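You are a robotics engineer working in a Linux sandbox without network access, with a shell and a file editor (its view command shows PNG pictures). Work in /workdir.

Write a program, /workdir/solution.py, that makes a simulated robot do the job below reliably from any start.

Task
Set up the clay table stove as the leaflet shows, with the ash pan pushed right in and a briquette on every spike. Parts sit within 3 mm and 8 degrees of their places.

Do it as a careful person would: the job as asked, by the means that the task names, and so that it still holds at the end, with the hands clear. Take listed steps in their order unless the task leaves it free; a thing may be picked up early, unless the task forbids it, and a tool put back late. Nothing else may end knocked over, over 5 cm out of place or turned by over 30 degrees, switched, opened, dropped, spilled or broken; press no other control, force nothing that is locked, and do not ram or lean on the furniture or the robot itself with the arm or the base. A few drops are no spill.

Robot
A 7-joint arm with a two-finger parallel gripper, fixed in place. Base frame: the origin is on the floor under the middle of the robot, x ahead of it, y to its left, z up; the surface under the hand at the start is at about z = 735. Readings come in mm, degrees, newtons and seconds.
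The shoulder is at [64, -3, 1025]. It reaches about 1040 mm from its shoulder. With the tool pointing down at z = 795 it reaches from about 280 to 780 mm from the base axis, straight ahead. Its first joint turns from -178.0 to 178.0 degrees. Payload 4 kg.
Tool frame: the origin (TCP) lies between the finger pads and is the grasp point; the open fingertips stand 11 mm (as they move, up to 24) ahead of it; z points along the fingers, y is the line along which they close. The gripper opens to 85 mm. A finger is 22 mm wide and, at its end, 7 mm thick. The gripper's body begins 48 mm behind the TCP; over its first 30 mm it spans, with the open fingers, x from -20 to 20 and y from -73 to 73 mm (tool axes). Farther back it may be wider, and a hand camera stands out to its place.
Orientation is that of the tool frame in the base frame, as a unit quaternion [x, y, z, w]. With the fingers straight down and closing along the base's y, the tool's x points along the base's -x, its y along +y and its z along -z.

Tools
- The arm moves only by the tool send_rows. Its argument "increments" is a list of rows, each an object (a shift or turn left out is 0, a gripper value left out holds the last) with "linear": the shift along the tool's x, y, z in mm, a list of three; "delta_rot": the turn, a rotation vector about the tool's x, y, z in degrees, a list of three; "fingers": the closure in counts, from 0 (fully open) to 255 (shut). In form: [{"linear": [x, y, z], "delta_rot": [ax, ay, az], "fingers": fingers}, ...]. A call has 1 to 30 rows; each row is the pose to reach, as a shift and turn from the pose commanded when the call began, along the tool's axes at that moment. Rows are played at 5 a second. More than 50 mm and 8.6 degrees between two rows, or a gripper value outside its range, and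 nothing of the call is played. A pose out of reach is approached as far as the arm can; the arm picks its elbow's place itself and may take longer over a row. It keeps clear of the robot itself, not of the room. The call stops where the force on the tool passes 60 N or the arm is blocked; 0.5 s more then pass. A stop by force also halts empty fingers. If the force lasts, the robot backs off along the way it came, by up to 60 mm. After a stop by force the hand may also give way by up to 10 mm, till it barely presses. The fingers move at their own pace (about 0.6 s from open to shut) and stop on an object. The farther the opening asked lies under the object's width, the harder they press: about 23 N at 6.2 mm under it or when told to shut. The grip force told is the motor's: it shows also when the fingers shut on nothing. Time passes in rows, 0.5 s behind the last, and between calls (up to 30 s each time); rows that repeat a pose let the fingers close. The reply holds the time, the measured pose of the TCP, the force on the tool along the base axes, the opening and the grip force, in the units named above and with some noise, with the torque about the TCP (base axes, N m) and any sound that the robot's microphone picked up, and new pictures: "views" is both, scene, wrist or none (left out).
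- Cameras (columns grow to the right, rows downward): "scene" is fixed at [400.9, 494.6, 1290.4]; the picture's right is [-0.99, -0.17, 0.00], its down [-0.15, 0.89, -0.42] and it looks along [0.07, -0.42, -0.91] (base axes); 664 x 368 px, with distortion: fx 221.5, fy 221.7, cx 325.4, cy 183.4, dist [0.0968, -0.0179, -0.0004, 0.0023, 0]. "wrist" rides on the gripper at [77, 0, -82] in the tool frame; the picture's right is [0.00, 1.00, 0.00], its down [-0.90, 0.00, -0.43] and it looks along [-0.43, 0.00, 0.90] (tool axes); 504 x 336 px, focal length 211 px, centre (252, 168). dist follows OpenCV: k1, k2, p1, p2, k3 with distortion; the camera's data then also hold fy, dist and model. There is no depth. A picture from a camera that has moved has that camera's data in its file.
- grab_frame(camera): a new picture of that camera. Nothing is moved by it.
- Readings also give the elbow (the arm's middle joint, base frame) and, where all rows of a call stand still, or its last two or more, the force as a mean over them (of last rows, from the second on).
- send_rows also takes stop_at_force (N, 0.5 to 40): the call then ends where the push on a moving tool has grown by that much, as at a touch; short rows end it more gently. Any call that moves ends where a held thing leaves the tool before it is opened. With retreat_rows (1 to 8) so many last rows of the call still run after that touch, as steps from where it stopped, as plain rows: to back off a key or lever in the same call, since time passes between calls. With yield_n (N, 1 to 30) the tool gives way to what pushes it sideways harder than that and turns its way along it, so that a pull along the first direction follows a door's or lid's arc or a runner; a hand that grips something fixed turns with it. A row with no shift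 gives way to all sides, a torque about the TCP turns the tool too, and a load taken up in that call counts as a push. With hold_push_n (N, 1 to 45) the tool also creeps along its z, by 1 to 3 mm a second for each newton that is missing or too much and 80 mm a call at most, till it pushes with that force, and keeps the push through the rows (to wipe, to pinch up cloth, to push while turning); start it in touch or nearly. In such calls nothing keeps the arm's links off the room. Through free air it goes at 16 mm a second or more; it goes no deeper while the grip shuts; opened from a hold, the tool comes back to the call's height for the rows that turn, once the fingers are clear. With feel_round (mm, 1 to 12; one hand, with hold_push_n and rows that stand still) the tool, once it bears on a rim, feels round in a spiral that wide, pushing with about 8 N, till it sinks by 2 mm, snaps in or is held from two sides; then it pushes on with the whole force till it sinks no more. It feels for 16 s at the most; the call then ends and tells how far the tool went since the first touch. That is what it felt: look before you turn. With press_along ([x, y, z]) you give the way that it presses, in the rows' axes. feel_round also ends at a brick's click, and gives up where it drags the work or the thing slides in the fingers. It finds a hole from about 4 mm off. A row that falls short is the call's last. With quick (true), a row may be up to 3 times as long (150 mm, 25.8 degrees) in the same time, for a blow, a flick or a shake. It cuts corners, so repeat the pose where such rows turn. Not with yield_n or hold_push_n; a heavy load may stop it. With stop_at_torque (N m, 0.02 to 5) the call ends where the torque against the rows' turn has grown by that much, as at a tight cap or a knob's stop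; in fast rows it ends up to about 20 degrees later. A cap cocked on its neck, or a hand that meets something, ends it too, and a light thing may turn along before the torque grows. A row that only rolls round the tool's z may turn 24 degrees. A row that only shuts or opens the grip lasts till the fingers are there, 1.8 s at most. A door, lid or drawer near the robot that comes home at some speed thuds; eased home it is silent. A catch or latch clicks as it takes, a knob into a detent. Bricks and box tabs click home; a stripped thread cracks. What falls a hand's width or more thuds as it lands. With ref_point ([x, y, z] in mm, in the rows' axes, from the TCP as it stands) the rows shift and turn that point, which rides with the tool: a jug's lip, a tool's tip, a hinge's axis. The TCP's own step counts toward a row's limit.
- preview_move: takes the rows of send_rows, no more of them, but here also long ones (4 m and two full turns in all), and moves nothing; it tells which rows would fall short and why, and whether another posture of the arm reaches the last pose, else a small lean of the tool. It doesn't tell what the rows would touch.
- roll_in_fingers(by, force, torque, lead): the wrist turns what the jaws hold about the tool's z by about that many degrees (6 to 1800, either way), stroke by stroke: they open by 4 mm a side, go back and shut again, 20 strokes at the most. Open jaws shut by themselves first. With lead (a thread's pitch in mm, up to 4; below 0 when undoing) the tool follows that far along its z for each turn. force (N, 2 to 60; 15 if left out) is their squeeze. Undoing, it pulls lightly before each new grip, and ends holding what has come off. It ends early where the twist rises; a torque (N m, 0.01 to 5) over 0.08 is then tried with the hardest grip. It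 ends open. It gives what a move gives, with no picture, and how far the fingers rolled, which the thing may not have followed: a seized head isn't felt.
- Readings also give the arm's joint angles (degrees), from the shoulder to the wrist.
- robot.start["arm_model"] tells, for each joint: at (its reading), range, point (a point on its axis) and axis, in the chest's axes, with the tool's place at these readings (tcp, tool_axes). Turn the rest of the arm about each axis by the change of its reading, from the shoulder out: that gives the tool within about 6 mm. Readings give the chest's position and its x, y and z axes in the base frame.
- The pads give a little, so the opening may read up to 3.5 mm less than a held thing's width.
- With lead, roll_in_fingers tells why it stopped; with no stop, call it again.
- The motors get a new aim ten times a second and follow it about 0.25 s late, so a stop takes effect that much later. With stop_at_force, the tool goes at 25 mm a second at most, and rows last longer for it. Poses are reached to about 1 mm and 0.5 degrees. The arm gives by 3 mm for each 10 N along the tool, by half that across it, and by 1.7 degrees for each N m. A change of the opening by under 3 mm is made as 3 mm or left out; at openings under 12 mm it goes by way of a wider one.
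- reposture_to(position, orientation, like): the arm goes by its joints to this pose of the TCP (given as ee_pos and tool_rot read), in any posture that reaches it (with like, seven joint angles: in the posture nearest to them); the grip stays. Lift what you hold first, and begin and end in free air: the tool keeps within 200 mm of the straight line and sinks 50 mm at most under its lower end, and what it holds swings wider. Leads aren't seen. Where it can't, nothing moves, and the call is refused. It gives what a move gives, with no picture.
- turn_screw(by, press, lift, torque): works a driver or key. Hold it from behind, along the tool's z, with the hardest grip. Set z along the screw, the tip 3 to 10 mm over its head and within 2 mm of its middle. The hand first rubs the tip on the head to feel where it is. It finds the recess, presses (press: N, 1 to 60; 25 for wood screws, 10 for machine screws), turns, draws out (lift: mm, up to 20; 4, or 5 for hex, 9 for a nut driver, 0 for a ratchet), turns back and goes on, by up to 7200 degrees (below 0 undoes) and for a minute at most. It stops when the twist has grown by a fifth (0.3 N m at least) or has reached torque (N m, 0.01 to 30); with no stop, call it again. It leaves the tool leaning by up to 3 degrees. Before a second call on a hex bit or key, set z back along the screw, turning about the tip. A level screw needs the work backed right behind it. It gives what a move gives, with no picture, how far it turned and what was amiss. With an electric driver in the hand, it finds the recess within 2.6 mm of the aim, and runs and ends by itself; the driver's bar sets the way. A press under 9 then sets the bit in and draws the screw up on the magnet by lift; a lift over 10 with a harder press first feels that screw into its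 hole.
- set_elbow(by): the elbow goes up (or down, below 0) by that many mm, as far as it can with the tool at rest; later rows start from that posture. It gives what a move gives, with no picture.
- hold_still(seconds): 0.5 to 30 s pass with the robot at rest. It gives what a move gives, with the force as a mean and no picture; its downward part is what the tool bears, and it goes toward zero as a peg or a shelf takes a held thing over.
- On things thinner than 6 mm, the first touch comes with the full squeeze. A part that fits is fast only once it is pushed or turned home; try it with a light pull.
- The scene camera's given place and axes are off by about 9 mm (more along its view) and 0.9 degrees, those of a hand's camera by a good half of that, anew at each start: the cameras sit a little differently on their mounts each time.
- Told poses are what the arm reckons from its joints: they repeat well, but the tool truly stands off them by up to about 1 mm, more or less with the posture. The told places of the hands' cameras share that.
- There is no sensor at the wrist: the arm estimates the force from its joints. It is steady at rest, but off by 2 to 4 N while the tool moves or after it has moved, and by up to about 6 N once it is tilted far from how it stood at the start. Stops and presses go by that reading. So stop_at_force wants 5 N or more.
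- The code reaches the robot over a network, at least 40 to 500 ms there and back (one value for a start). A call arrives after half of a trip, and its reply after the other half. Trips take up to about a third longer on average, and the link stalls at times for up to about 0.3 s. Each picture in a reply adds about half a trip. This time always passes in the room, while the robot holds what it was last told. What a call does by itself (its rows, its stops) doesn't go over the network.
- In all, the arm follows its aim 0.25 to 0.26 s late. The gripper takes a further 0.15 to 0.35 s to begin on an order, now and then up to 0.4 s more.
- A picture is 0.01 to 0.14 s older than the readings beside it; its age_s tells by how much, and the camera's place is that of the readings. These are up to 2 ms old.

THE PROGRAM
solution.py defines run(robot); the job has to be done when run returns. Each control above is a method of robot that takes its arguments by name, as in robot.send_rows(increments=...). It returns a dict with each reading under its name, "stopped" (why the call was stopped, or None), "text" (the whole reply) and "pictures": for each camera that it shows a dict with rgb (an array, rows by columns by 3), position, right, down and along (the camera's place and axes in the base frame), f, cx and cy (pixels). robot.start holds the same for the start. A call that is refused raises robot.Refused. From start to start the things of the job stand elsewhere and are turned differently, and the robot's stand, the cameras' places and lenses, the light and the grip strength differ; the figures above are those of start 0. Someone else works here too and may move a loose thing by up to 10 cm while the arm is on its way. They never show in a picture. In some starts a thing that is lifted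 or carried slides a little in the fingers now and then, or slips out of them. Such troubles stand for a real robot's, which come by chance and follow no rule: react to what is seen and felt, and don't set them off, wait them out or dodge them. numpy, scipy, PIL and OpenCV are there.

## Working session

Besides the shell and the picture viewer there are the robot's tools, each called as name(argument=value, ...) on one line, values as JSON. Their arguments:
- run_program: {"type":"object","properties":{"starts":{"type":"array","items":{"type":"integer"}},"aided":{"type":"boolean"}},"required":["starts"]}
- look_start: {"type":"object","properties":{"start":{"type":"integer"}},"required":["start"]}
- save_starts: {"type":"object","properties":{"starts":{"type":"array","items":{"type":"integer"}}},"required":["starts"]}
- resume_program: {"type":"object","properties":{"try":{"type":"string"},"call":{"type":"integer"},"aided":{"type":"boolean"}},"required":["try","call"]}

Start 0 reads:
t: 0.0
ee_pos: [297.7, 350.1, 1036.7]
tool_rot: [0.0, 1.0, 0.0, 0.0]
contact_force: [0.0, 0.0, 0.0]
wrist_torque: [0.0, 0.0, 0.0]
opening: 85.1
finger_force: 0.0
joint angles: [53.8, 16.6, -2.4, 88.5, 0.7, 74.9, 123.7]
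elbow: [134.9, 94.3, 1428.0]
chest position: [-0.0, 0.0, 1024.9]
chest axes: [[1.0, 0.0, 0.0], [0.0, 1.0, 0.0], [0.0, 0.0, 1.0]]
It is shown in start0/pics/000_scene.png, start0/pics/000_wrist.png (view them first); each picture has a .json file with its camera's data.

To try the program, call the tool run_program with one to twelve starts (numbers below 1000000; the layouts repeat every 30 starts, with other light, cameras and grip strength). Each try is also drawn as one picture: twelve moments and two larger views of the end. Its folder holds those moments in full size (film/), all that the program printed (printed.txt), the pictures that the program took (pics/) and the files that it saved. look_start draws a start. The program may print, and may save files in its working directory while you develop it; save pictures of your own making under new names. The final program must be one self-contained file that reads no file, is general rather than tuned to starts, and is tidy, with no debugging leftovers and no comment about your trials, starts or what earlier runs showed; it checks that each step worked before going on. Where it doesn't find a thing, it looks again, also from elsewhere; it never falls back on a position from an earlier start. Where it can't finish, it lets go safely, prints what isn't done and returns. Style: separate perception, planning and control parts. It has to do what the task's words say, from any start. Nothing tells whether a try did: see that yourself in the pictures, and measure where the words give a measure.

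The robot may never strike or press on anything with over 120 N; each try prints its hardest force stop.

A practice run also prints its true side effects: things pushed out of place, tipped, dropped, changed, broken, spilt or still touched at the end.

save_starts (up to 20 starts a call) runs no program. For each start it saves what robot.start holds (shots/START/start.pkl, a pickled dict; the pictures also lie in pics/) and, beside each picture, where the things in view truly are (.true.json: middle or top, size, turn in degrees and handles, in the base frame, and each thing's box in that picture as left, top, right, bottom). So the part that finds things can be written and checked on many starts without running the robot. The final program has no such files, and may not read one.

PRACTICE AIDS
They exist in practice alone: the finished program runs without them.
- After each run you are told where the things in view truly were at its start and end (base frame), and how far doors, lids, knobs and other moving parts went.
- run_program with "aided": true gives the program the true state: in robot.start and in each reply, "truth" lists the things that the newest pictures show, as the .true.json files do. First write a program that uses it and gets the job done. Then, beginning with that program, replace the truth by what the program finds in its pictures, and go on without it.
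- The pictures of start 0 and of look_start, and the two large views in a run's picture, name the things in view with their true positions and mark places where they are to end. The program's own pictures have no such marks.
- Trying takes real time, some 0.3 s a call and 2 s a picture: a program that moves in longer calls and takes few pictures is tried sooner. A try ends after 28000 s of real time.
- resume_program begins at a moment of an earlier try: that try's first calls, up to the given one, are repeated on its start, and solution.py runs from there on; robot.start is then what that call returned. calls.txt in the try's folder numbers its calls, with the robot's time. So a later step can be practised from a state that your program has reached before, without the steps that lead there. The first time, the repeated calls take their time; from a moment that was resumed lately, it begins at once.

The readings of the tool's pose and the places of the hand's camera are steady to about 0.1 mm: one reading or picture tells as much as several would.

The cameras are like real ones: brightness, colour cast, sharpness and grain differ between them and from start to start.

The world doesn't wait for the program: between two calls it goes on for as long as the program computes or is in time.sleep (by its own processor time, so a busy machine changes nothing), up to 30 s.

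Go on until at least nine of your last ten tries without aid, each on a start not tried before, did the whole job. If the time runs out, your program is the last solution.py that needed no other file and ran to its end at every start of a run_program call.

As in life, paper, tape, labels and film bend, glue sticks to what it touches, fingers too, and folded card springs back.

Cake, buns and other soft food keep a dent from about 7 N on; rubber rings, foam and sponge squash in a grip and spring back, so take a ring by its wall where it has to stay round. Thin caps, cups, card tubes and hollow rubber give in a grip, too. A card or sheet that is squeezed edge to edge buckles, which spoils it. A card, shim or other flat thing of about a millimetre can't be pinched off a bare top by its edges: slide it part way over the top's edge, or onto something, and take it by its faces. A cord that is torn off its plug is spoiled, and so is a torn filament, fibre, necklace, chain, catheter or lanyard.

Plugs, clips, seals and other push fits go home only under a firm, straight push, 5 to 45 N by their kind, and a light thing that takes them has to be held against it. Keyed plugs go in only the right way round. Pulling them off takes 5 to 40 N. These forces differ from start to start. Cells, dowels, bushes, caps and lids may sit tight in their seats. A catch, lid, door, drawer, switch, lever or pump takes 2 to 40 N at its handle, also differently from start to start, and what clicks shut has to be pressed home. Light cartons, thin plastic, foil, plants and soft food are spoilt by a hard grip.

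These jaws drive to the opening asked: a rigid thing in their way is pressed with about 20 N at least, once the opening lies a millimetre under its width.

```bash
cd /workdir; ls -laR . | head -50; cat start0/pics/*.json; nproc; free -g; python3 -V
```

```text
.:
total 16
drwxr-xr-x  4 agent agent 4096 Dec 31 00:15 .
drwxr-xr-x 22 root  root  4096 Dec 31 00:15 ..
drwxr-xr-x  2 agent agent 4096 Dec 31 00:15 pics
drwxr-xr-x  3 agent agent 4096 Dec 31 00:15 start0

./pics:
total 8
drwxr-xr-x 2 agent agent 4096 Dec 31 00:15 .
drwxr-xr-x 4 agent agent 4096 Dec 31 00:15 ..

./start0:
total 12
drwxr-xr-x 3 agent agent 4096 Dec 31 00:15 .
drwxr-xr-x 4 agent agent 4096 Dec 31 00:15 ..
drwxr-xr-x 2 agent agent 4096 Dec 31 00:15 pics

./start0/pics:
total 636
drwxr-xr-x 2 agent agent   4096 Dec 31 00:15 .
drwxr-xr-x 3 agent agent   4096 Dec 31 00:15 ..
-rw-r--r-- 1 agent agent    276 Jan  1  1970 000_scene.json
-rw-r--r-- 1 agent agent 393022 Jan  1  1970 000_scene.png
-rw-r--r-- 1 agent agent    194 Jan  1  1970 000_wrist.json
-rw-r--r-- 1 agent agent 239432 Jan  1  1970 000_wrist.png
{"position": [400.9, 494.6, 1290.4], "right": [-0.9856, -0.1691, 0.0], "down": [-0.1531, 0.8924, -0.4244], "along": [0.0718, -0.4183, -0.9055], "f": 221.5, "cx": 325.4, "cy": 183.4, "fy": 221.7, "dist": [0.0968, -0.0179, -0.0004, 0.0023, 0], "model": "radial", "age_s": 0.098}{"position": [220.4, 350.6, 1118.4], "right": [-0.001, 1.0, -0.0019], "down": [0.9023, 0.0018, 0.4312], "along": [0.4312, -0.0013, -0.9023], "f": 210.9, "cx": 252.0, "cy": 168.0, "age_s": 0.109}2
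               total        used        free      shared  buff/cache   available
Mem:               3           0           3           0           0           3
Swap:              0           0           0
Python 3.13.15
```

View /workdir/start0/pics/000_scene.png

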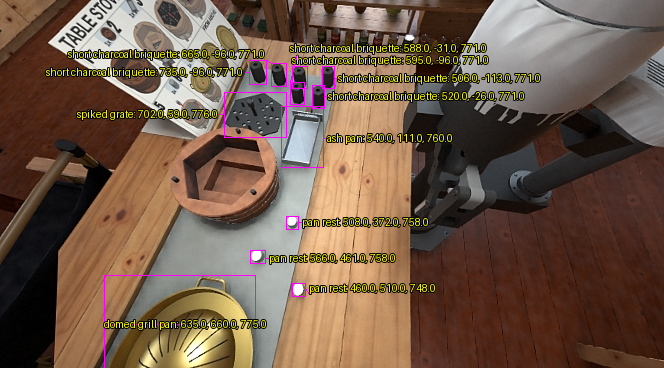

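View /workdir/start0/pics/000_wrist.png

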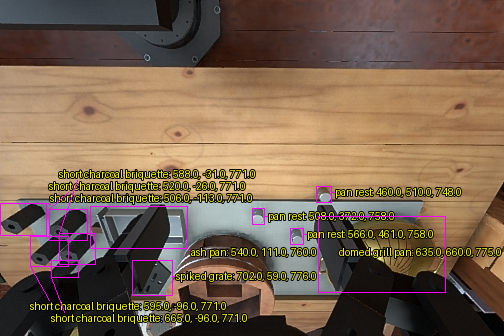

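save_starts(starts=[0,1,2,3,4,5,6,7,8,9,10,11,12,13,14,15,16,17,18,19])

```text
shots/0: start.pkl, pics/000_scene.true.json, pics/000_wrist.true.json
shots/1: start.pkl, pics/000_scene.true.json, pics/000_wrist.true.json
shots/2: start.pkl, pics/000_scene.true.json, pics/000_wrist.true.json
shots/3: start.pkl, pics/000_scene.true.json, pics/000_wrist.true.json
shots/4: start.pkl, pics/000_scene.true.json, pics/000_wrist.true.json
shots/5: start.pkl, pics/000_scene.true.json, pics/000_wrist.true.json
shots/6: start.pkl, pics/000_scene.true.json, pics/000_wrist.true.json
shots/7: start.pkl, pics/000_scene.true.json, pics/000_wrist.true.json
shots/8: start.pkl, pics/000_scene.true.json, pics/000_wrist.true.json
shots/9: start.pkl, pics/000_scene.true.json, pics/000_wrist.true.json
shots/10: start.pkl, pics/000_scene.true.json, pics/000_wrist.true.json
shots/11: start.pkl, pics/000_scene.true.json, pics/000_wrist.true.json
shots/12: start.pkl, pics/000_scene.true.json, pics/000_wrist.true.json
shots/13: start.pkl, pics/000_scene.true.json, pics/000_wrist.true.json
shots/14: start.pkl, pics/000_scene.true.json, pics/000_wrist.true.json
shots/15: start.pkl, pics/000_scene.true.json, pics/000_wrist.true.json
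shots/16: start.pkl, pics/000_scene.true.json, pics/000_wrist.true.json
shots/17: start.pkl, pics/000_scene.true.json, pics/000_wrist.true.json
shots/18: start.pkl, pics/000_scene.true.json, pics/000_wrist.true.json
shots/19: start.pkl, pics/000_scene.true.json, pics/000_wrist.true.json
```

look_start(start=1)

```text
t: 0.0
ee_pos: [319.6, 330.7, 1097.6]
tool_rot: [0.0, 1.0, 0.0, 0.0]
contact_force: [0.0, 0.0, 0.0]
wrist_torque: [0.0, 0.0, 0.0]
opening: 85.3
finger_force: 0.0
joint angles: [53.6, 14.7, 2.6, 79.8, -0.7, 85.5, 129.0]
elbow: [128.0, 82.8, 1432.2]
chest position: [0.0, -0.0, 1024.9]
chest axes: [[1.0, 0.0, 0.0], [0.0, 1.0, 0.0], [0.0, 0.0, 1.0]]
pictures: runs/002_start1/pics/000_scene.png, runs/002_start1/pics/000_wrist.png
```

save_starts(starts=[20,21,22,23,24,25,26,27,28,29])

```text
shots/20: start.pkl, pics/000_scene.true.json, pics/000_wrist.true.json
shots/21: start.pkl, pics/000_scene.true.json, pics/000_wrist.true.json
shots/22: start.pkl, pics/000_scene.true.json, pics/000_wrist.true.json
shots/23: start.pkl, pics/000_scene.true.json, pics/000_wrist.true.json
shots/24: start.pkl, pics/000_scene.true.json, pics/000_wrist.true.json
shots/25: start.pkl, pics/000_scene.true.json, pics/000_wrist.true.json
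shots/26: start.pkl, pics/000_scene.true.json, pics/000_wrist.true.json
shots/27: start.pkl, pics/000_scene.true.json, pics/000_wrist.true.json
shots/28: start.pkl, pics/000_scene.true.json, pics/000_wrist.true.json
shots/29: start.pkl, pics/000_scene.true.json, pics/000_wrist.true.json
```

```bash
cd /workdir; ls -R shots/0 runs; cat shots/0/pics/000_scene.true.json; echo; cat shots/0/pics/000_wrist.true.json; python3 -c "
import pickle
d=pickle.load(open('shots/0/start.pkl','rb'))
for k,v in d.items():
    if k=='pictures':
        for c,p in v.items():
            print(c,{a:(b if a!='rgb' else b.shape) for a,b in p.items()})
    else: print(k,repr(v))
"; pip list 2>/dev/null
```

```text
runs:
002_start1

runs/002_start1:
pics

runs/002_start1/pics:
000_scene.json
000_scene.png
000_wrist.json
000_wrist.png

shots/0:
pics
start.pkl

shots/0/pics:
000_scene.json
000_scene.png
000_scene.true.json
000_wrist.json
000_wrist.png
000_wrist.true.json
{"time_s": 0.0, "things": [{"name": "ash pan", "centre": [540.0, 111.0, 760.0], "size": [94.0, 197.0, 31.0], "yaw": 0.0, "tilt": 0, "foot_top_z": [745.0, 776.0], "box": [281, 106, 323, 167]}, {"name": "spiked grate", "centre": [702.0, 59.0, 776.0], "size": [162.0, 187.0, 62.0], "yaw": -60.0, "tilt": 0, "foot_top_z": [745.0, 807.0], "box": [224, 92, 286, 137]}, {"name": "short charcoal briquette", "centre": [506.0, -113.0, 771.0], "size": [35.0, 40.0, 52.0], "yaw": 32.0, "tilt": 0, "foot_top_z": [745.0, 797.0], "box": [322, 66, 334, 88]}, {"name": "short charcoal briquette", "centre": [595.0, -96.0, 771.0], "size": [35.0, 40.0, 52.0], "yaw": -79.0, "tilt": 0, "foot_top_z": [745.0, 797.0], "box": [292, 66, 307, 88]}, {"name": "short charcoal briquette", "centre": [665.0, -96.0, 771.0], "size": [35.0, 40.0, 52.0], "yaw": -68.0, "tilt":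 0, "foot_top_z": [745.0, 797.0], "box": [271, 63, 286, 86]}, {"name": "short charcoal briquette", "centre": [735.0, -96.0, 771.0], "size": [35.0, 40.0, 52.0], "yaw": -57.0, "tilt": 0, "foot_top_z": [745.0, 797.0], "box": [249, 60, 266, 84]}, {"name": "short charcoal briquette", "centre": [520.0, -26.0, 771.0], "size": [35.0, 40.0, 52.0], "yaw": -46.0, "tilt": 0, "foot_top_z": [745.0, 797.0], "box": [312, 85, 324, 108]}, {"name": "short charcoal briquette", "centre": [588.0, -31.0, 771.0], "size": [35.0, 40.0, 52.0], "yaw": -35.0, "tilt": 0, "foot_top_z": [745.0, 797.0], "box": [290, 82, 304, 104]}, {"name": "pan rest", "centre": [566.0, 461.0, 758.0], "size": [24.0, 24.0, 26.0], "yaw": 67.0, "tilt": 0, "foot_top_z": [745.0, 771.0], "box": [250, 250, 265, 263]}, {"name": "pan rest", "centre": [460.0, 510.0, 748.0], "size": [24.0, 24.0, 26.0], "yaw": 141.0, "tilt": 0, "foot_top_z": [735.0, 761.0], "box": [292, 283, 305, 296]}, {"name": "pan rest", "centre": [508.0, 372.0, 758.0], "size": [24.0, 24.0, 26.0], "yaw": -90.0, "tilt": 0, "foot_top_z": [745.0, 771.0], "box": [286, 216, 298, 229]}, {"name": "domed grill pan", "centre": [635.0, 660.0, 775.0], "size": [290.0, 252.0, 60.0], "yaw": -90.0, "tilt": 0, "foot_top_z": [745.0, 805.0], "box": [104, 275, 255, 377]}]}
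{"time_s": 0.0, "things": [{"name": "ash pan", "centre": [540.0, 111.0, 760.0], "size": [94.0, 197.0, 31.0], "yaw": 0.0, "tilt": 0, "foot_top_z": [745.0, 776.0], "box": [90, 206, 187, 248]}, {"name": "spiked grate", "centre": [702.0, 59.0, 776.0], "size": [162.0, 187.0, 62.0], "yaw": -60.0, "tilt": 0, "foot_top_z": [745.0, 807.0], "box": [132, 260, 172, 295]}, {"name": "short charcoal briquette", "centre": [506.0, -113.0, 771.0], "size": [35.0, 40.0, 52.0], "yaw": 32.0, "tilt": 0, "foot_top_z": [745.0, 797.0], "box": [0, 203, 46, 235]}, {"name": "short charcoal briquette", "centre": [595.0, -96.0, 771.0], "size": [35.0, 40.0, 52.0], "yaw": -79.0, "tilt": 0, "foot_top_z": [745.0, 797.0], "box": [30, 236, 68, 266]}, {"name": "short charcoal briquette", "centre": [665.0, -96.0, 771.0], "size": [35.0, 40.0, 52.0], "yaw": -68.0, "tilt": 0, "foot_top_z": [745.0, 797.0], "box": [51, 260, 78, 277]}, {"name": "short charcoal briquette", "centre": [735.0, -96.0, 771.0], "size": [35.0, 40.0, 52.0], "yaw": -57.0, "tilt": 0, "foot_top_z": [745.0, 797.0]}, {"name": "short charcoal briquette", "centre": [520.0, -26.0, 771.0], "size": [35.0, 40.0, 52.0], "yaw": -46.0, "tilt": 0, "foot_top_z": [745.0, 797.0], "box": [49, 209, 87, 240]}, {"name": "short charcoal briquette", "centre": [588.0, -31.0, 771.0], "size": [35.0, 40.0, 52.0], "yaw": -35.0, "tilt": 0, "foot_top_z": [745.0, 797.0], "box": [59, 233, 95, 264]}, {"name": "pan rest", "centre": [566.0, 461.0, 758.0], "size": [24.0, 24.0, 26.0], "yaw": 67.0, "tilt": 0, "foot_top_z": [745.0, 771.0], "box": [290, 228, 303, 244]}, {"name": "pan rest", "centre": [460.0, 510.0, 748.0], "size": [24.0, 24.0, 26.0], "yaw": 141.0, "tilt": 0, "foot_top_z": [735.0, 761.0], "box": [316, 186, 331, 202]}, {"name": "pan rest", "centre": [508.0, 372.0, 758.0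], "size": [24.0, 24.0, 26.0], "yaw": -90.0, "tilt": 0, "foot_top_z": [745.0, 771.0], "box": [252, 208, 264, 224]}, {"name": "domed grill pan", "centre": [635.0, 660.0, 775.0], "size": [290.0, 252.0, 60.0], "yaw": -90.0, "tilt": 0, "foot_top_z": [745.0, 805.0], "box": [318, 216, 445, 292]}]}stopped None
text 't: 0.0\nee_pos: [297.7, 350.1, 1036.7]\ntool_rot: [0.0, 1.0, 0.0, 0.0]\ncontact_force: [0.0, 0.0, 0.0]\nwrist_torque: [0.0, 0.0, 0.0]\nopening: 85.1\nfinger_force: 0.0\njoint angles: [53.8, 16.6, -2.4, 88.5, 0.7, 74.9, 123.7]\nelbow: [134.9, 94.3, 1428.0]\nchest position: [-0.0, 0.0, 1024.9]\nchest axes: [[1.0, 0.0, 0.0], [0.0, 1.0, 0.0], [0.0, 0.0, 1.0]]'
t 0.0
ee_pos [297.7, 350.1, 1036.7]
tool_rot [0.0, 1.0, 0.0, 0.0]
contact_force [0.0, 0.0, 0.0]
wrist_torque [0.0, 0.0, 0.0]
opening 85.1
finger_force 0.0
joint angles [53.8, 16.6, -2.4, 88.5, 0.7, 74.9, 123.7]
elbow [134.9, 94.3, 1428.0]
chest position [-0.0, 0.0, 1024.9]
chest axes [[1.0, 0.0, 0.0], [0.0, 1.0, 0.0], [0.0, 0.0, 1.0]]
scene {'position': array([ 400.9,  494.6, 1290.4]), 'right': array([-0.9856, -0.1691,  0.    ]), 'down': array([-0.1531,  0.8924, -0.4244]), 'along': array([ 0.0718, -0.4183, -0.9055]), 'f': 221.5, 'cx': 325.4, 'cy': 183.4, 'fy': 221.7, 'dist': array([ 0.0968, -0.0179, -0.0004,  0.0023,  0.    ]), 'model': 'radial', 'age_s': 0.098, 'rgb': (368, 664, 3)}
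wrist {'position': array([ 220.4,  350.6, 1118.4]), 'right': array([-0.001 ,  1.    , -0.0019]), 'down': array([0.9023, 0.0018, 0.4312]), 'along': array([ 0.4312, -0.0013, -0.9023]), 'f': 210.9, 'cx': 252.0, 'cy': 168.0, 'age_s': 0.109, 'rgb': (336, 504, 3)}
arm_model {'at': [53.83, 16.61, -2.41, 88.49, 0.71, 74.9, 123.71], 'range': [[-175.0, 175.0], [-126.0, 126.0], [-175.0, 175.0], [2.0, 145.0], [-175.0, 175.0], [-117.0, 117.0], [-175.0, 175.0]], 'point': [[60.0, 0.0, -128.4], [64.3, -3.2, 0.0], [105.0, 41.6, 201.6], [135.2, 93.7, 403.3], [241.5, 264.8, 349.1], [298.0, 350.0, 321.5], [297.9, 350.1, 154.0]], 'axis': [[0.0, 0.0, 1.0], [-0.8073, 0.5902, 0.0], [-0.1687, -0.2308, -0.9583], [-0.8303, 0.5571, 0.012], [-0.5354, -0.8035, 0.2604], [-0.8322, 0.5545, 0.0001], [0.0, -0.0001, 1.0]], 'slides': [False, False, False, False, False, False, False], 'tcp': [297.9, 350.1, 12.0], 'tool_axes': [[-1.0, -0.0007, 0.0], [-0.0007, 1.0, 0.0001], [0.0, 0.0001, -1.0]]}
```

View /workdir/runs/002_start1/pics/000_scene.png

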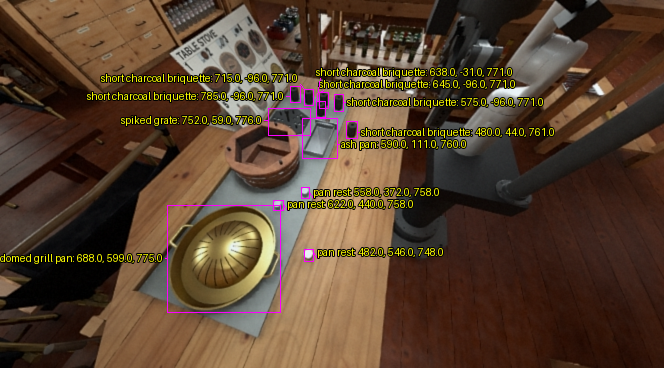

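```bash
cd /workdir; cat > mont.py <<'EOF'
import pickle,sys,numpy as np
from PIL import Image, ImageDraw
def load(s): return pickle.load(open(f'shots/{s}/start.pkl','rb'))
for cam in ['scene','wrist']:
  for g in range(0,30,6):
    ims=[]
    for s in range(g,g+6):
        im=Image.fromarray(load(s)['pictures'][cam]['rgb'])
        ImageDraw.Draw(im).text((5,5),str(s),fill=(255,0,0))
        ims.append(im)
    w=max(i.width for i in ims);h=max(i.height for i in ims)
    M=Image.new('RGB',(w*2,h*3))
    for i,im in enumerate(ims): M.paste(im,((i%2)*w,(i//2)*h))
    M.save(f'pics/m_{cam}_{g}.png')
EOF
python3 mont.py; python3 -c "
import json,pickle,numpy as np
for s in range(30):
    d=pickle.load(open(f'shots/{s}/start.pkl','rb'))
    print(s,d['ee_pos'],d['tool_rot'],d['pictures']['scene']['position'],d['pictures']['scene']['along'],d['pictures']['scene']['f'],d['pictures']['scene']['rgb'].shape,d['pictures']['wrist']['f'],d['pictures']['wrist']['rgb'].shape, d['chest position'], d['pictures']['wrist'].get('dist'))
    for t in json.load(open(f'shots/{s}/pics/000_scene.true.json'))['things']:
        print('    ',t['name'],t['centre'],t['size'],t['yaw'],t['tilt'])
" > all.txt; head -150 all.txt
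```

```text
0 [297.7, 350.1, 1036.7] [0.0, 1.0, 0.0, 0.0] [ 400.9  494.6 1290.4] [ 0.0718 -0.4183 -0.9055] 221.5 (368, 664, 3) 210.9 (336, 504, 3) [-0.0, 0.0, 1024.9] None
     ash pan [540.0, 111.0, 760.0] [94.0, 197.0, 31.0] 0.0 0
     spiked grate [702.0, 59.0, 776.0] [162.0, 187.0, 62.0] -60.0 0
     short charcoal briquette [506.0, -113.0, 771.0] [35.0, 40.0, 52.0] 32.0 0
     short charcoal briquette [595.0, -96.0, 771.0] [35.0, 40.0, 52.0] -79.0 0
     short charcoal briquette [665.0, -96.0, 771.0] [35.0, 40.0, 52.0] -68.0 0
     short charcoal briquette [735.0, -96.0, 771.0] [35.0, 40.0, 52.0] -57.0 0
     short charcoal briquette [520.0, -26.0, 771.0] [35.0, 40.0, 52.0] -46.0 0
     short charcoal briquette [588.0, -31.0, 771.0] [35.0, 40.0, 52.0] -35.0 0
     pan rest [566.0, 461.0, 758.0] [24.0, 24.0, 26.0] 67.0 0
     pan rest [460.0, 510.0, 748.0] [24.0, 24.0, 26.0] 141.0 0
     pan rest [508.0, 372.0, 758.0] [24.0, 24.0, 26.0] -90.0 0
     domed grill pan [635.0, 660.0, 775.0] [290.0, 252.0, 60.0] -90.0 0
1 [319.6, 330.7, 1097.6] [0.0, 1.0, 0.0, 0.0] [ 402.1  643.3 1291.3] [ 0.1641 -0.5266 -0.8341] 185.5 (368, 664, 3) 210.9 (336, 504, 3) [0.0, -0.0, 1024.9] None
     ash pan [590.0, 111.0, 760.0] [94.0, 197.0, 31.0] 0.0 0
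     spiked grate [752.0, 59.0, 776.0] [162.0, 187.0, 62.0] -60.0 0
     short charcoal briquette [575.0, -96.0, 771.0] [35.0, 40.0, 52.0] -90.0 0
     short charcoal briquette [645.0, -96.0, 771.0] [35.0, 40.0, 52.0] -79.0 0
     short charcoal briquette [715.0, -96.0, 771.0] [35.0, 40.0, 52.0] -68.0 0
     short charcoal briquette [785.0, -96.0, 771.0] [35.0, 40.0, 52.0] -57.0 0
     short charcoal briquette [480.0, 44.0, 761.0] [35.0, 40.0, 52.0] 172.0 0
     short charcoal briquette [638.0, -31.0, 771.0] [35.0, 40.0, 52.0] -35.0 0
     pan rest [482.0, 546.0, 748.0] [24.0, 24.0, 26.0] -177.0 0
     pan rest [622.0, 440.0, 758.0] [24.0, 24.0, 26.0] -61.0 0
     pan rest [558.0, 372.0, 758.0] [24.0, 24.0, 26.0] -90.0 0
     domed grill pan [688.0, 599.0, 775.0] [290.0, 252.0, 60.0] 0.0 0
2 [313.0, 364.1, 1065.9] [0.001, 1.0, 0.002, 0.0] [ 399.2  643.8 1290.9] [-0.0602 -0.4914 -0.8688] 185.5 (368, 664, 3) 210.9 (336, 504, 3) [-0.1, -0.0, 1024.7] None
     ash pan [485.0, 70.0, 757.0] [94.0, 197.0, 31.0] 92.0 4
     spiked grate [752.0, 9.0, 776.0] [162.0, 187.0, 62.0] -60.0 0
     short charcoal briquette [546.0, -154.0, 771.0] [35.0, 40.0, 52.0] -104.0 0
     short charcoal briquette [645.0, -146.0, 771.0] [35.0, 40.0, 52.0] -79.0 0
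     short charcoal briquette [715.0, -146.0, 771.0] [35.0, 40.0, 52.0] -68.0 0
     short charcoal briquette [785.0, -146.0, 771.0] [35.0, 40.0, 52.0] -57.0 0
     short charcoal briquette [495.0, 3.0, 752.0] [35.0, 40.0, 52.0] 91.0 90
     short charcoal briquette [638.0, -81.0, 771.0] [35.0, 40.0, 52.0] -35.0 0
     pan rest [467.0, 451.0, 748.0] [24.0, 24.0, 26.0] -54.0 0
     pan rest [558.0, 378.0, 758.0] [24.0, 24.0, 26.0] -90.0 0
     pan rest [558.0, 322.0, 758.0] [24.0, 24.0, 26.0] -90.0 0
     domed grill pan [713.0, 577.0, 775.0] [290.0, 252.0, 60.0] -83.0 0
3 [433.1, 154.0, 1117.1] [0.001, 1.0, 0.0, -0.001] [ 223.   643.2 1451.6] [ 0.2336 -0.5329 -0.8133] 221.5 (368, 664, 3) 210.9 (336, 504, 3) [-0.0, -0.1, 1024.8] None
     ash pan [590.0, 11.0, 760.0] [94.0, 197.0, 31.0] 0.0 0
     spiked grate [752.0, -41.0, 776.0] [162.0, 187.0, 62.0] -60.0 0
     short charcoal briquette [575.0, -196.0, 771.0] [35.0, 40.0, 52.0] -90.0 0
     short charcoal briquette [645.0, -196.0, 771.0] [35.0, 40.0, 52.0] -79.0 0
     short charcoal briquette [715.0, -196.0, 771.0] [35.0, 40.0, 52.0] -68.0 0
     short charcoal briquette [817.0, -207.0, 771.0] [35.0, 40.0, 52.0] 38.0 0
     short charcoal briquette [570.0, -126.0, 771.0] [35.0, 40.0, 52.0] -46.0 0
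     short charcoal briquette [638.0, -131.0, 771.0] [35.0, 40.0, 52.0] -35.0 0
     pan rest [553.0, 332.0, 758.0] [24.0, 24.0, 26.0] 28.0 0
     pan rest [485.0, 430.0, 748.0] [24.0, 24.0, 26.0] 34.0 0
     pan rest [558.0, 272.0, 758.0] [24.0, 24.0, 26.0] -90.0 0
     domed grill pan [708.0, 576.0, 775.0] [290.0, 252.0, 60.0] -61.0 0
     clay table stove [722.0, 194.0, 801.0] [228.0, 228.0, 113.0] -90.0 0
4 [446.9, -110.3, 1082.1] [0.001, 1.0, 0.0, 0.0] [ 400.9  493.8 1290.9] [ 0.0748 -0.4835 -0.8722] 185.5 (368, 664, 3) 210.9 (336, 504, 3) [-0.1, 0.0, 1024.9] None
     ash pan [540.0, 11.0, 760.0] [94.0, 197.0, 31.0] 0.0 0
     spiked grate [702.0, -41.0, 776.0] [162.0, 187.0, 62.0] -60.0 0
     short charcoal briquette [525.0, -196.0, 771.0] [35.0, 40.0, 52.0] -90.0 0
     short charcoal briquette [595.0, -196.0, 771.0] [35.0, 40.0, 52.0] -79.0 0
     short charcoal briquette [665.0, -196.0, 771.0] [35.0, 40.0, 52.0] -68.0 0
     short charcoal briquette [745.0, -222.0, 771.0] [35.0, 40.0, 52.0] -120.0 0
     short charcoal briquette [520.0, -126.0, 771.0] [35.0, 40.0, 52.0] -46.0 0
     short charcoal briquette [588.0, -131.0, 771.0] [35.0, 40.0, 52.0] -35.0 0
     pan rest [508.0, 384.0, 758.0] [24.0, 24.0, 26.0] -90.0 0
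     pan rest [442.0, 419.0, 748.0] [24.0, 24.0, 26.0] 102.0 0
     pan rest [508.0, 272.0, 758.0] [24.0, 24.0, 26.0] -90.0 0
     domed grill pan [638.0, 499.0, 775.0] [290.0, 252.0, 60.0] 0.0 0
5 [391.6, -293.7, 1044.8] [0.0, 1.0, 0.0, 0.0] [ 228.   645.2 1453.2] [ 0.6243 -0.369  -0.6886] 242.1 (368, 664, 3) 210.9 (336, 504, 3) [-0.1, -0.1, 1024.8] None
     ash pan [540.0, -39.0, 760.0] [94.0, 197.0, 31.0] 0.0 0
     spiked grate [702.0, -91.0, 776.0] [162.0, 187.0, 62.0] -60.0 0
     short charcoal briquette [525.0, -246.0, 771.0] [35.0, 40.0, 52.0] -90.0 0
     short charcoal briquette [595.0, -246.0, 771.0] [35.0, 40.0, 52.0] -79.0 0
     short charcoal briquette [665.0, -246.0, 771.0] [35.0, 40.0, 52.0] -68.0 0
     short charcoal briquette [735.0, -246.0, 771.0] [35.0, 40.0, 52.0] -57.0 0
     short charcoal briquette [454.0, -126.0, 761.0] [35.0, 40.0, 52.0] -46.0 0
     short charcoal briquette [588.0, -181.0, 771.0] [35.0, 40.0, 52.0] -35.0 0
     pan rest [437.0, 382.0, 748.0] [24.0, 24.0, 26.0] -143.0 0
     pan rest [508.0, 278.0, 758.0] [24.0, 24.0, 26.0] -90.0 0
     pan rest [423.0, 8.0, 748.0] [24.0, 24.0, 26.0] 42.0 0
     domed grill pan [638.0, 449.0, 775.0] [290.0, 252.0, 60.0] 0.0 0
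6 [330.1, 319.9, 1030.5] [0.0, 1.0, 0.0, 0.0] [ 409.6 -644.3 1295.8] [ 0.75    0.4461 -0.4884] 185.5 (368, 664, 3) 210.9 (336, 504, 3) [0.0, -0.1, 1024.9] None
     ash pan [540.0, 61.0, 760.0] [94.0, 197.0, 31.0] 0.0 0
     spiked grate [702.0, 9.0, 776.0] [162.0, 187.0, 62.0] -60.0 0
     short charcoal briquette [523.0, -155.0, 771.0] [35.0, 40.0, 52.0] -86.0 0
     short charcoal briquette [595.0, -146.0, 771.0] [35.0, 40.0, 52.0] -79.0 0
     short charcoal briquette [665.0, -146.0, 771.0] [35.0, 40.0, 52.0] -68.0 0
     short charcoal briquette [735.0, -146.0, 771.0] [35.0, 40.0, 52.0] -57.0 0
     short charcoal briquette [520.0, -76.0, 771.0] [35.0, 40.0, 52.0] -46.0 0
     short charcoal briquette [588.0, -81.0, 771.0] [35.0, 40.0, 52.0] -35.0 0
     pan rest [523.0, 372.0, 758.0] [24.0, 24.0, 26.0] -2.0 0
     pan rest [427.0, 477.0, 748.0] [24.0, 24.0, 26.0] -61.0 0
     pan rest [508.0, 322.0, 758.0] [24.0, 24.0, 26.0] -90.0 0
     domed grill pan [638.0, 549.0, 775.0] [290.0, 252.0, 60.0] 0.0 0
     clay table stove [672.0, 244.0, 801.0] [228.0, 228.0, 113.0] -90.0 0
     stove kit board [640.0, 244.0, 748.0] [880.0, 320.0, 26.0] -90.0 0
7 [523.2, 146.0, 1084.3] [0.0, 1.0, -0.001, 0.0] [ 221.4  643.8 1290.9] [ 0.1089 -0.4821 -0.8693] 185.5 (368, 664, 3) 210.9 (336, 504, 3) [-0.0, -0.2, 1024.7] None
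     ash pan [490.0, 11.0, 760.0] [94.0, 197.0, 31.0] 0.0 0
     spiked grate [652.0, -41.0, 776.0] [162.0, 187.0, 62.0] -60.0 0
     short charcoal briquette [445.0, -173.0, 771.0] [35.0, 40.0, 52.0] -49.0 0
     short charcoal briquette [545.0, -196.0, 771.0] [35.0, 40.0, 52.0] -79.0 0
     short charcoal briquette [615.0, -196.0, 771.0] [35.0, 40.0, 52.0] -68.0 0
     short charcoal briquette [693.0, -206.0, 771.0] [35.0, 40.0, 52.0] 34.0 0
     short charcoal briquette [395.0, -82.0, 761.0] [35.0, 40.0, 52.0] 33.0 0
     short charcoal briquette [538.0, -131.0, 771.0] [35.0, 40.0, 52.0] -35.0 0
     pan rest [386.0, 421.0, 748.0] [24.0, 24.0, 26.0] -145.0 0
     pan rest [521.0, 334.0, 758.0] [24.0, 24.0, 26.0] 98.0 0
     pan rest [458.0, 272.0, 758.0] [24.0, 24.0, 26.0] -90.0 0
     domed grill pan [584.0, 586.0, 775.0] [290.0, 252.0, 60.0] 85.0 0
     clay table stove [622.0, 194.0, 801.0] [228.0, 228.0, 113.0] -90.0 0
     stove kit board [590.0, 194.0, 748.0] [880.0, 320.0, 26.0] -90.0 0
8 [425.1, 300.6, 1114.4] [0.0, 1.0, 0.001, 0.001] [ 405.6 -640.7 1295.2] [ 0.4392  0.7271 -0.5276] 286.3 (368, 664, 3) 210.9 (336, 504, 3) [0.1, -0.0, 1024.8] None
     ash pan [540.0, 111.0, 760.0] [94.0, 197.0, 31.0] 0.0 0
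     spiked grate [702.0, 59.0, 776.0] [162.0, 187.0, 62.0] -60.0 0
     short charcoal briquette [503.0, -95.0, 771.0] [35.0, 40.0, 52.0] -105.0 0
     short charcoal briquette [595.0, -96.0, 771.0] [35.0, 40.0, 52.0] -79.0 0
     short charcoal briquette [665.0, -96.0, 771.0] [35.0, 40.0, 52.0] -68.0 0
     short charcoal briquette [735.0, -96.0, 771.0] [35.0, 40.0, 52.0] -57.0 0
     short charcoal briquette [520.0, -26.0, 771.0] [35.0, 40.0, 52.0] -46.0 0
     short charcoal briquette [588.0, -31.0, 771.0] [35.0, 40.0, 52.0] -35.0 0
     pan rest [434.0, 545.0, 748.0] [24.0, 24.0, 26.0] -87.0 0
     pan rest [508.0, 428.0, 758.0] [24.0, 24.0, 26.0] -90.0 0
     pan rest [508.0, 372.0, 758.0] [24.0, 24.0, 26.0] -90.0 0
     domed grill pan [638.0, 599.0, 775.0] [290.0, 252.0, 60.0] 0.0 0
     clay table stove [672.0, 294.0, 801.0] [228.0, 228.0, 113.0] -90.0 0
     stove kit board [640.0, 294.0, 748.0] [880.0, 320.0, 26.0] -90.0 0
9 [454.6, -143.5, 1042.9] [-0.001, 1.0, 0.0, 0.0] [ 226.3  644.1 1452.7] [ 0.4956 -0.4684 -0.7315] 283.2 (368, 664, 3) 210.9 (336, 504, 3) [-0.1, 0.2, 1024.7] None
     ash pan [490.0, -39.0, 760.0] [94.0, 197.0, 31.0] 0.0 0
     spiked grate [652.0, -91.0, 776.0] [162.0, 187.0, 62.0] -60.0 0
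     short charcoal briquette [475.0, -246.0, 771.0] [35.0, 40.0, 52.0] -90.0 0
     short charcoal briquette [545.0, -246.0, 771.0] [35.0, 40.0, 52.0] -79.0 0
     short charcoal briquette [615.0, -246.0, 771.0] [35.0, 40.0, 52.0] -68.0 0
     short charcoal briquette [693.0, -277.0, 771.0] [35.0, 40.0, 52.0] 96.0 0
     short charcoal briquette [401.0, -122.0, 761.0] [35.0, 40.0, 52.0] 112.0 0
     short charcoal briquette [538.0, -181.0, 771.0] [35.0, 40.0, 52.0] -35.0 0
     pan rest [403.0, 364.0, 748.0] [24.0, 24.0, 26.0] 92.0 0
     pan rest [458.0, 278.0, 758.0] [24.0, 24.0, 26.0] -90.0 0
     pan rest [458.0, 222.0, 758.0] [24.0, 24.0, 26.0] -90.0 0
     domed grill pan [588.0, 449.0, 775.0] [290.0, 252.0, 60.0] 0.0 0
     clay table stove [622.0, 144.0, 801.0] [228.0, 228.0, 113.0] -90.0 0
     stove kit board [590.0, 144.0, 748.0] [880.0, 320.0, 26.0] -90.0 0
10 [385.5, 250.0, 1115.2] [0.0, 1.0, 0.0, 0.0] [ 219.   641.6 1292.4] [-0.0796 -0.6512 -0.7547] 185.5 (368, 664, 3) 210.9 (336, 504, 3) [0.0, -0.0, 1024.7] None
     ash pan [490.0, 11.0, 760.0] [94.0, 197.0, 31.0] 0.0 0
     spiked grate [652.0, -41.0, 776.0] [162.0, 187.0, 62.0] -60.0 0
     short charcoal briquette [475.0, -196.0, 771.0] [35.0, 40.0, 52.0] -90.0 0
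     short charcoal briquette [545.0, -196.0, 771.0] [35.0, 40.0, 52.0] -79.0 0
     short charcoal briquette [615.0, -196.0, 771.0] [35.0, 40.0, 52.0] -68.0 0
     short charcoal briquette [707.0, -229.0, 771.0] [35.0, 40.0, 52.0] 62.0 0
     short charcoal briquette [470.0, -126.0, 771.0] [35.0, 40.0, 52.0] -46.0 0
     short charcoal briquette [538.0, -131.0, 771.0] [35.0, 40.0, 52.0] -35.0 0
     pan rest [369.0, 414.0, 748.0] [24.0, 24.0, 26.0] -58.0 0
     pan rest [538.0, 368.0, 758.0] [24.0, 24.0, 26.0] -48.0 0
```

View /workdir/pics/m_scene_0.png

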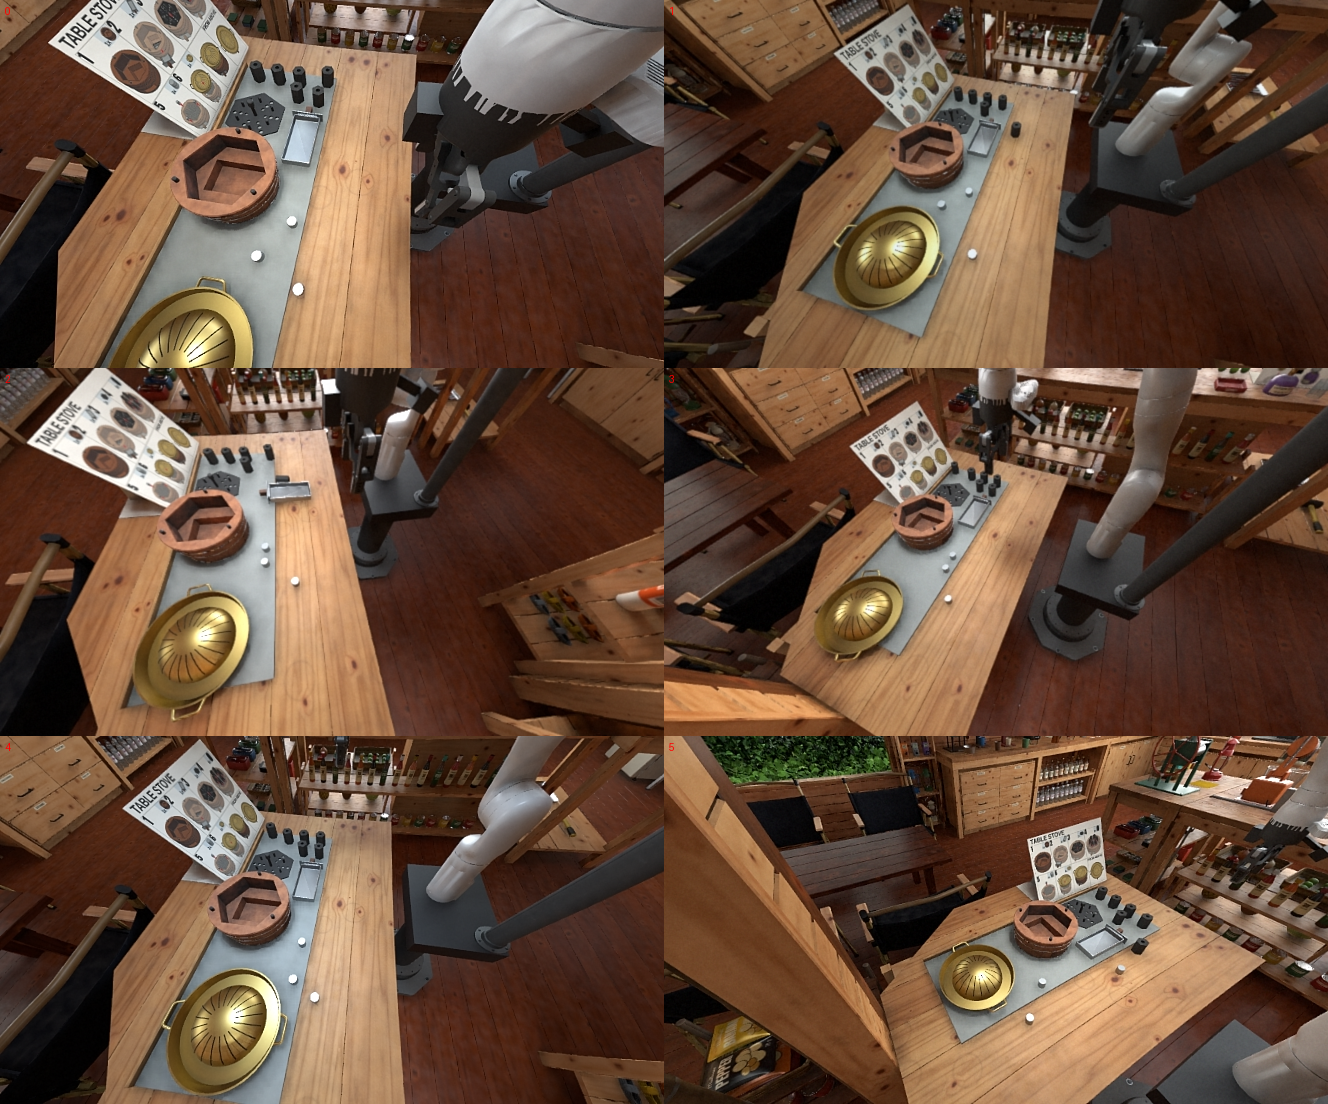

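```bash
cd /workdir; python3 - <<'EOF'
import json,pickle,numpy as np
for s in range(30):
    d=pickle.load(open(f'shots/{s}/start.pkl','rb'))
    T={}
    for cam in ['scene','wrist']:
        for t in json.load(open(f'shots/{s}/pics/000_{cam}.true.json'))['things']:
            T[(t['name'],tuple(t['centre']))]=t
    out=[]
    for (n,c),t in T.items():
        k={'ash pan':'A','spiked grate':'G','short charcoal briquette':'b','pan rest':'r','domed grill pan':'P','clay table stove':'S','stove kit board':'B'}.get(n,n)
        out.append(f"{k}({c[0]:.0f},{c[1]:.0f},{c[2]:.0f};{t['yaw']:.0f}"+(f" T{t['tilt']}" if t['tilt'] else '')+')')
    print(s,' '.join(out))
sz=set()
for s in range(30):
    for cam in ['scene','wrist']:
        for t in json.load(open(f'shots/{s}/pics/000_{cam}.true.json'))['things']:
            sz.add((t['name'],tuple(t['size']),tuple(sorted(t.keys()))))
for x in sz: print(x)
EOF
```

```text
0 A(540,111,760;0) G(702,59,776;-60) b(506,-113,771;32) b(595,-96,771;-79) b(665,-96,771;-68) b(735,-96,771;-57) b(520,-26,771;-46) b(588,-31,771;-35) r(566,461,758;67) r(460,510,748;141) r(508,372,758;-90) P(635,660,775;-90)
1 A(590,111,760;0) G(752,59,776;-60) b(575,-96,771;-90) b(645,-96,771;-79) b(715,-96,771;-68) b(785,-96,771;-57) b(480,44,761;172) b(638,-31,771;-35) r(482,546,748;-177) r(622,440,758;-61) r(558,372,758;-90) P(688,599,775;0)
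2 A(485,70,757;92 T4) G(752,9,776;-60) b(546,-154,771;-104) b(645,-146,771;-79) b(715,-146,771;-68) b(785,-146,771;-57) b(495,3,752;91 T90) b(638,-81,771;-35) r(467,451,748;-54) r(558,378,758;-90) r(558,322,758;-90) P(713,577,775;-83)
3 A(590,11,760;0) G(752,-41,776;-60) b(575,-196,771;-90) b(645,-196,771;-79) b(715,-196,771;-68) b(817,-207,771;38) b(570,-126,771;-46) b(638,-131,771;-35) r(553,332,758;28) r(485,430,748;34) r(558,272,758;-90) P(708,576,775;-61) S(722,194,801;-90)
4 A(540,11,760;0) G(702,-41,776;-60) b(525,-196,771;-90) b(595,-196,771;-79) b(665,-196,771;-68) b(745,-222,771;-120) b(520,-126,771;-46) b(588,-131,771;-35) r(508,384,758;-90) r(442,419,748;102) r(508,272,758;-90) P(638,499,775;0)
5 A(540,-39,760;0) G(702,-91,776;-60) b(525,-246,771;-90) b(595,-246,771;-79) b(665,-246,771;-68) b(735,-246,771;-57) b(454,-126,761;-46) b(588,-181,771;-35) r(437,382,748;-143) r(508,278,758;-90) r(423,8,748;42) P(638,449,775;0)
6 A(540,61,760;0) G(702,9,776;-60) b(523,-155,771;-86) b(595,-146,771;-79) b(665,-146,771;-68) b(735,-146,771;-57) b(520,-76,771;-46) b(588,-81,771;-35) r(523,372,758;-2) r(427,477,748;-61) r(508,322,758;-90) P(638,549,775;0) S(672,244,801;-90) B(640,244,748;-90)
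7 A(490,11,760;0) G(652,-41,776;-60) b(445,-173,771;-49) b(545,-196,771;-79) b(615,-196,771;-68) b(693,-206,771;34) b(395,-82,761;33) b(538,-131,771;-35) r(386,421,748;-145) r(521,334,758;98) r(458,272,758;-90) P(584,586,775;85) S(622,194,801;-90) B(590,194,748;-90)
8 A(540,111,760;0) G(702,59,776;-60) b(503,-95,771;-105) b(595,-96,771;-79) b(665,-96,771;-68) b(735,-96,771;-57) b(520,-26,771;-46) b(588,-31,771;-35) r(434,545,748;-87) r(508,428,758;-90) r(508,372,758;-90) P(638,599,775;0) S(672,294,801;-90) B(640,294,748;-90)
9 A(490,-39,760;0) G(652,-91,776;-60) b(475,-246,771;-90) b(545,-246,771;-79) b(615,-246,771;-68) b(693,-277,771;96) b(401,-122,761;112) b(538,-181,771;-35) r(403,364,748;92) r(458,278,758;-90) r(458,222,758;-90) P(588,449,775;0) S(622,144,801;-90) B(590,144,748;-90)
10 A(490,11,760;0) G(652,-41,776;-60) b(475,-196,771;-90) b(545,-196,771;-79) b(615,-196,771;-68) b(707,-229,771;62) b(470,-126,771;-46) b(538,-131,771;-35) r(369,414,748;-58) r(538,368,758;-48) r(458,272,758;-90) P(613,547,775;-177) S(622,194,801;-90) B(590,194,748;-90)
11 A(540,61,760;0) G(702,9,776;-60) b(525,-146,771;-90) b(595,-146,771;-79) b(659,-155,771;29) b(735,-146,771;-57) b(520,-76,771;-46) b(588,-81,771;-35) r(508,434,758;-90) r(437,464,748;-59) r(466,58,748;1) P(638,549,775;0) S(672,244,801;-90) B(640,244,748;-90)
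12 A(540,11,760;0) G(702,-41,776;-60) b(495,-196,771;-54) b(595,-196,771;-79) b(665,-196,771;-68) b(770,-208,771;-174) b(520,-126,771;-46) b(588,-131,771;-35) r(508,384,758;-90) r(534,340,758;130) r(508,272,758;-90) P(638,499,775;0) S(672,194,801;-90)
13 A(490,11,760;0) G(652,-41,776;-60) b(458,-162,771;5) b(545,-196,771;-79) b(615,-196,771;-68) b(682,-211,771;32) b(407,-93,761;90) b(538,-131,771;-35) r(537,340,758;29) r(405,431,748;-12) r(458,272,758;-90) P(588,499,775;0) S(622,194,801;-90) B(590,194,748;-90)
14 A(490,11,760;0) G(652,-41,776;-60) b(475,-196,771;-90) b(545,-196,771;-79) b(615,-196,771;-68) b(685,-196,771;-57) b(470,-126,771;-46) b(538,-131,771;-35) r(371,431,748;-120) r(478,359,758;127) r(458,272,758;-90) P(584,545,775;-94)
15 A(490,161,760;0) G(652,109,776;-60) b(442,-38,771;92) b(545,-46,771;-79) b(615,-46,771;-68) b(685,-46,771;-57) b(384,86,761;-48) b(538,19,771;-35) r(385,581,748;3) r(493,486,758;-16) r(458,422,758;-90) P(588,649,775;0)
16 A(490,161,760;0) G(652,109,776;-60) b(455,-42,771;-32) b(545,-46,771;-79) b(615,-46,771;-68) b(685,-46,771;-57) b(470,24,771;-46) b(538,19,771;-35) r(381,579,748;128) r(434,482,758;-144) r(372,196,748;76) P(588,649,775;0)
17 A(490,-39,760;0) G(652,-91,776;-60) b(453,-235,771;-81) b(545,-246,771;-79) b(615,-246,771;-68) b(717,-260,771;-131) b(406,-122,761;-172) b(538,-181,771;-35) r(432,285,758;-57) r(516,292,758;-16) r(458,222,758;-90) P(588,449,775;0) stove leaflet(870,-186,868;-90) S(622,144,801;-90)
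18 A(490,11,760;0) G(652,-41,776;-60) b(471,-156,771;104) b(545,-196,771;-79) b(615,-196,771;-68) b(685,-196,771;-57) b(393,-43,761;18) b(538,-131,771;-35) r(515,334,758;174) r(434,345,758;89) r(458,272,758;-90) P(618,504,775;-175)
19 A(590,11,760;0) G(752,-41,776;-60) b(587,-200,771;-172) b(645,-196,771;-79) b(715,-196,771;-68) b(802,-229,771;97) b(570,-126,771;-46) b(638,-131,771;-35) r(558,384,758;-90) r(484,435,748;-97) r(558,272,758;-90) P(688,499,775;0)
20 A(540,161,760;0) G(702,109,776;-60) b(504,-56,771;-152) b(595,-46,771;-79) b(665,-46,771;-68) b(768,-65,771;43) b(520,24,771;-46) b(588,19,771;-35) r(448,588,748;-124) r(508,478,758;-90) r(508,422,758;-90) P(638,649,775;0) S(672,344,801;-90) B(640,344,748;-90)
21 A(540,61,760;0) G(702,9,776;-60) b(511,-155,771;176) b(595,-146,771;-79) b(665,-146,771;-68) b(735,-146,771;-57) b(520,-76,771;-46) b(588,-81,771;-35) r(466,506,748;-85) r(412,463,748;-176) r(508,322,758;-90) P(638,549,775;0)
22 A(540,111,760;0) G(702,59,776;-60) b(525,-96,771;-90) b(595,-96,771;-79) b(665,-96,771;-68) b(769,-129,771;-1) b(520,-26,771;-46) b(588,-31,771;-35) r(562,450,758;40) r(508,428,758;-90) r(508,372,758;-90) P(646,658,775;-172)
23 A(490,11,760;0) G(652,-41,776;-60) b(475,-196,771;-90) b(545,-196,771;-79) b(615,-196,771;-68) b(687,-207,771;30) b(401,-41,761;114) b(538,-131,771;-35) r(458,384,758;-90) r(458,328,758;-90) r(458,272,758;-90) P(588,499,775;0) S(622,194,801;-90)
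24 A(490,61,760;0) G(652,9,776;-60) b(475,-146,771;-90) b(545,-146,771;-79) b(615,-146,771;-68) b(700,-183,771;-167) b(403,-30,761;-145) b(538,-81,771;-35) r(377,480,748;-8) r(458,378,758;-90) r(458,322,758;-90) P(588,549,775;0) S(622,244,801;-90) B(590,244,748;-90)
25 A(590,61,760;0) G(752,9,776;-60) b(575,-146,771;-90) b(645,-146,771;-79) b(705,-150,771;-169) b(785,-146,771;-57) b(570,-76,771;-46) b(638,-81,771;-35) r(475,477,748;46) r(539,376,758;98) r(558,322,758;-90) P(688,549,775;0)
26 A(540,-39,760;0) G(702,-91,776;-60) b(525,-246,771;-90) b(595,-246,771;-79) b(665,-246,771;-68) b(735,-284,771;98) b(520,-176,771;-46) b(588,-181,771;-35) r(421,379,748;-88) r(508,278,758;-90) r(508,222,758;-90) P(647,508,775;-95)
27 A(540,61,760;0) G(702,9,776;-60) b(525,-146,771;-90) b(595,-146,771;-79) b(665,-146,771;-68) b(745,-148,771;52) b(520,-76,771;-46) b(588,-81,771;-35) r(508,434,758;-90) r(455,471,748;10) r(508,322,758;-90) P(638,549,775;0) S(672,244,801;-90) B(640,244,748;-90)
28 A(490,-39,760;0) G(652,-91,776;-60) b(475,-246,771;-90) b(545,-246,771;-79) b(615,-246,771;-68) b(680,-275,771;-130) b(470,-176,771;-46) b(538,-181,771;-35) r(385,374,748;-4) r(458,278,758;-90) r(458,222,758;-90) P(588,449,775;0) S(622,144,801;-90) B(590,144,748;-90)
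29 A(590,-89,760;0) G(752,-141,776;-60) b(585,-315,771;-97) b(645,-296,771;-79) b(715,-296,771;-68) b(785,-296,771;-57) b(505,-166,761;94) b(638,-231,771;-35) r(476,306,748;-158) r(643,240,758;146) r(558,172,758;-90) P(688,399,775;0)
('short charcoal briquette', (35.0, 40.0, 52.0), ('centre', 'foot_top_z', 'name', 'size', 'tilt', 'yaw'))
('clay table stove', (228.0, 228.0, 113.0), ('box', 'centre', 'foot_top_z', 'name', 'size', 'tilt', 'yaw'))
('stove leaflet', (420.0, 193.0, 265.0), ('box', 'centre', 'foot_top_z', 'name', 'size', 'tilt', 'yaw'))
('spiked grate', (162.0, 187.0, 62.0), ('box', 'centre', 'foot_top_z', 'name', 'size', 'tilt', 'yaw'))
('domed grill pan', (290.0, 252.0, 60.0), ('centre', 'foot_top_z', 'name', 'size', 'tilt', 'yaw'))
('pan rest', (24.0, 24.0, 26.0), ('box', 'centre', 'foot_top_z', 'name', 'size', 'tilt', 'yaw'))
('stove kit board', (880.0, 320.0, 26.0), ('box', 'centre', 'foot_top_z', 'name', 'size', 'tilt', 'yaw'))
('ash pan', (94.0, 197.0, 31.0), ('box', 'centre', 'foot_top_z', 'name', 'size', 'tilt', 'yaw'))
('short charcoal briquette', (35.0, 40.0, 52.0), ('box', 'centre', 'foot_top_z', 'name', 'size', 'tilt', 'yaw'))
('domed grill pan', (290.0, 252.0, 60.0), ('box', 'centre', 'foot_top_z', 'name', 'size', 'tilt', 'yaw'))
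('pan rest', (24.0, 24.0, 26.0), ('centre', 'foot_top_z', 'name', 'size', 'tilt', 'yaw'))
```

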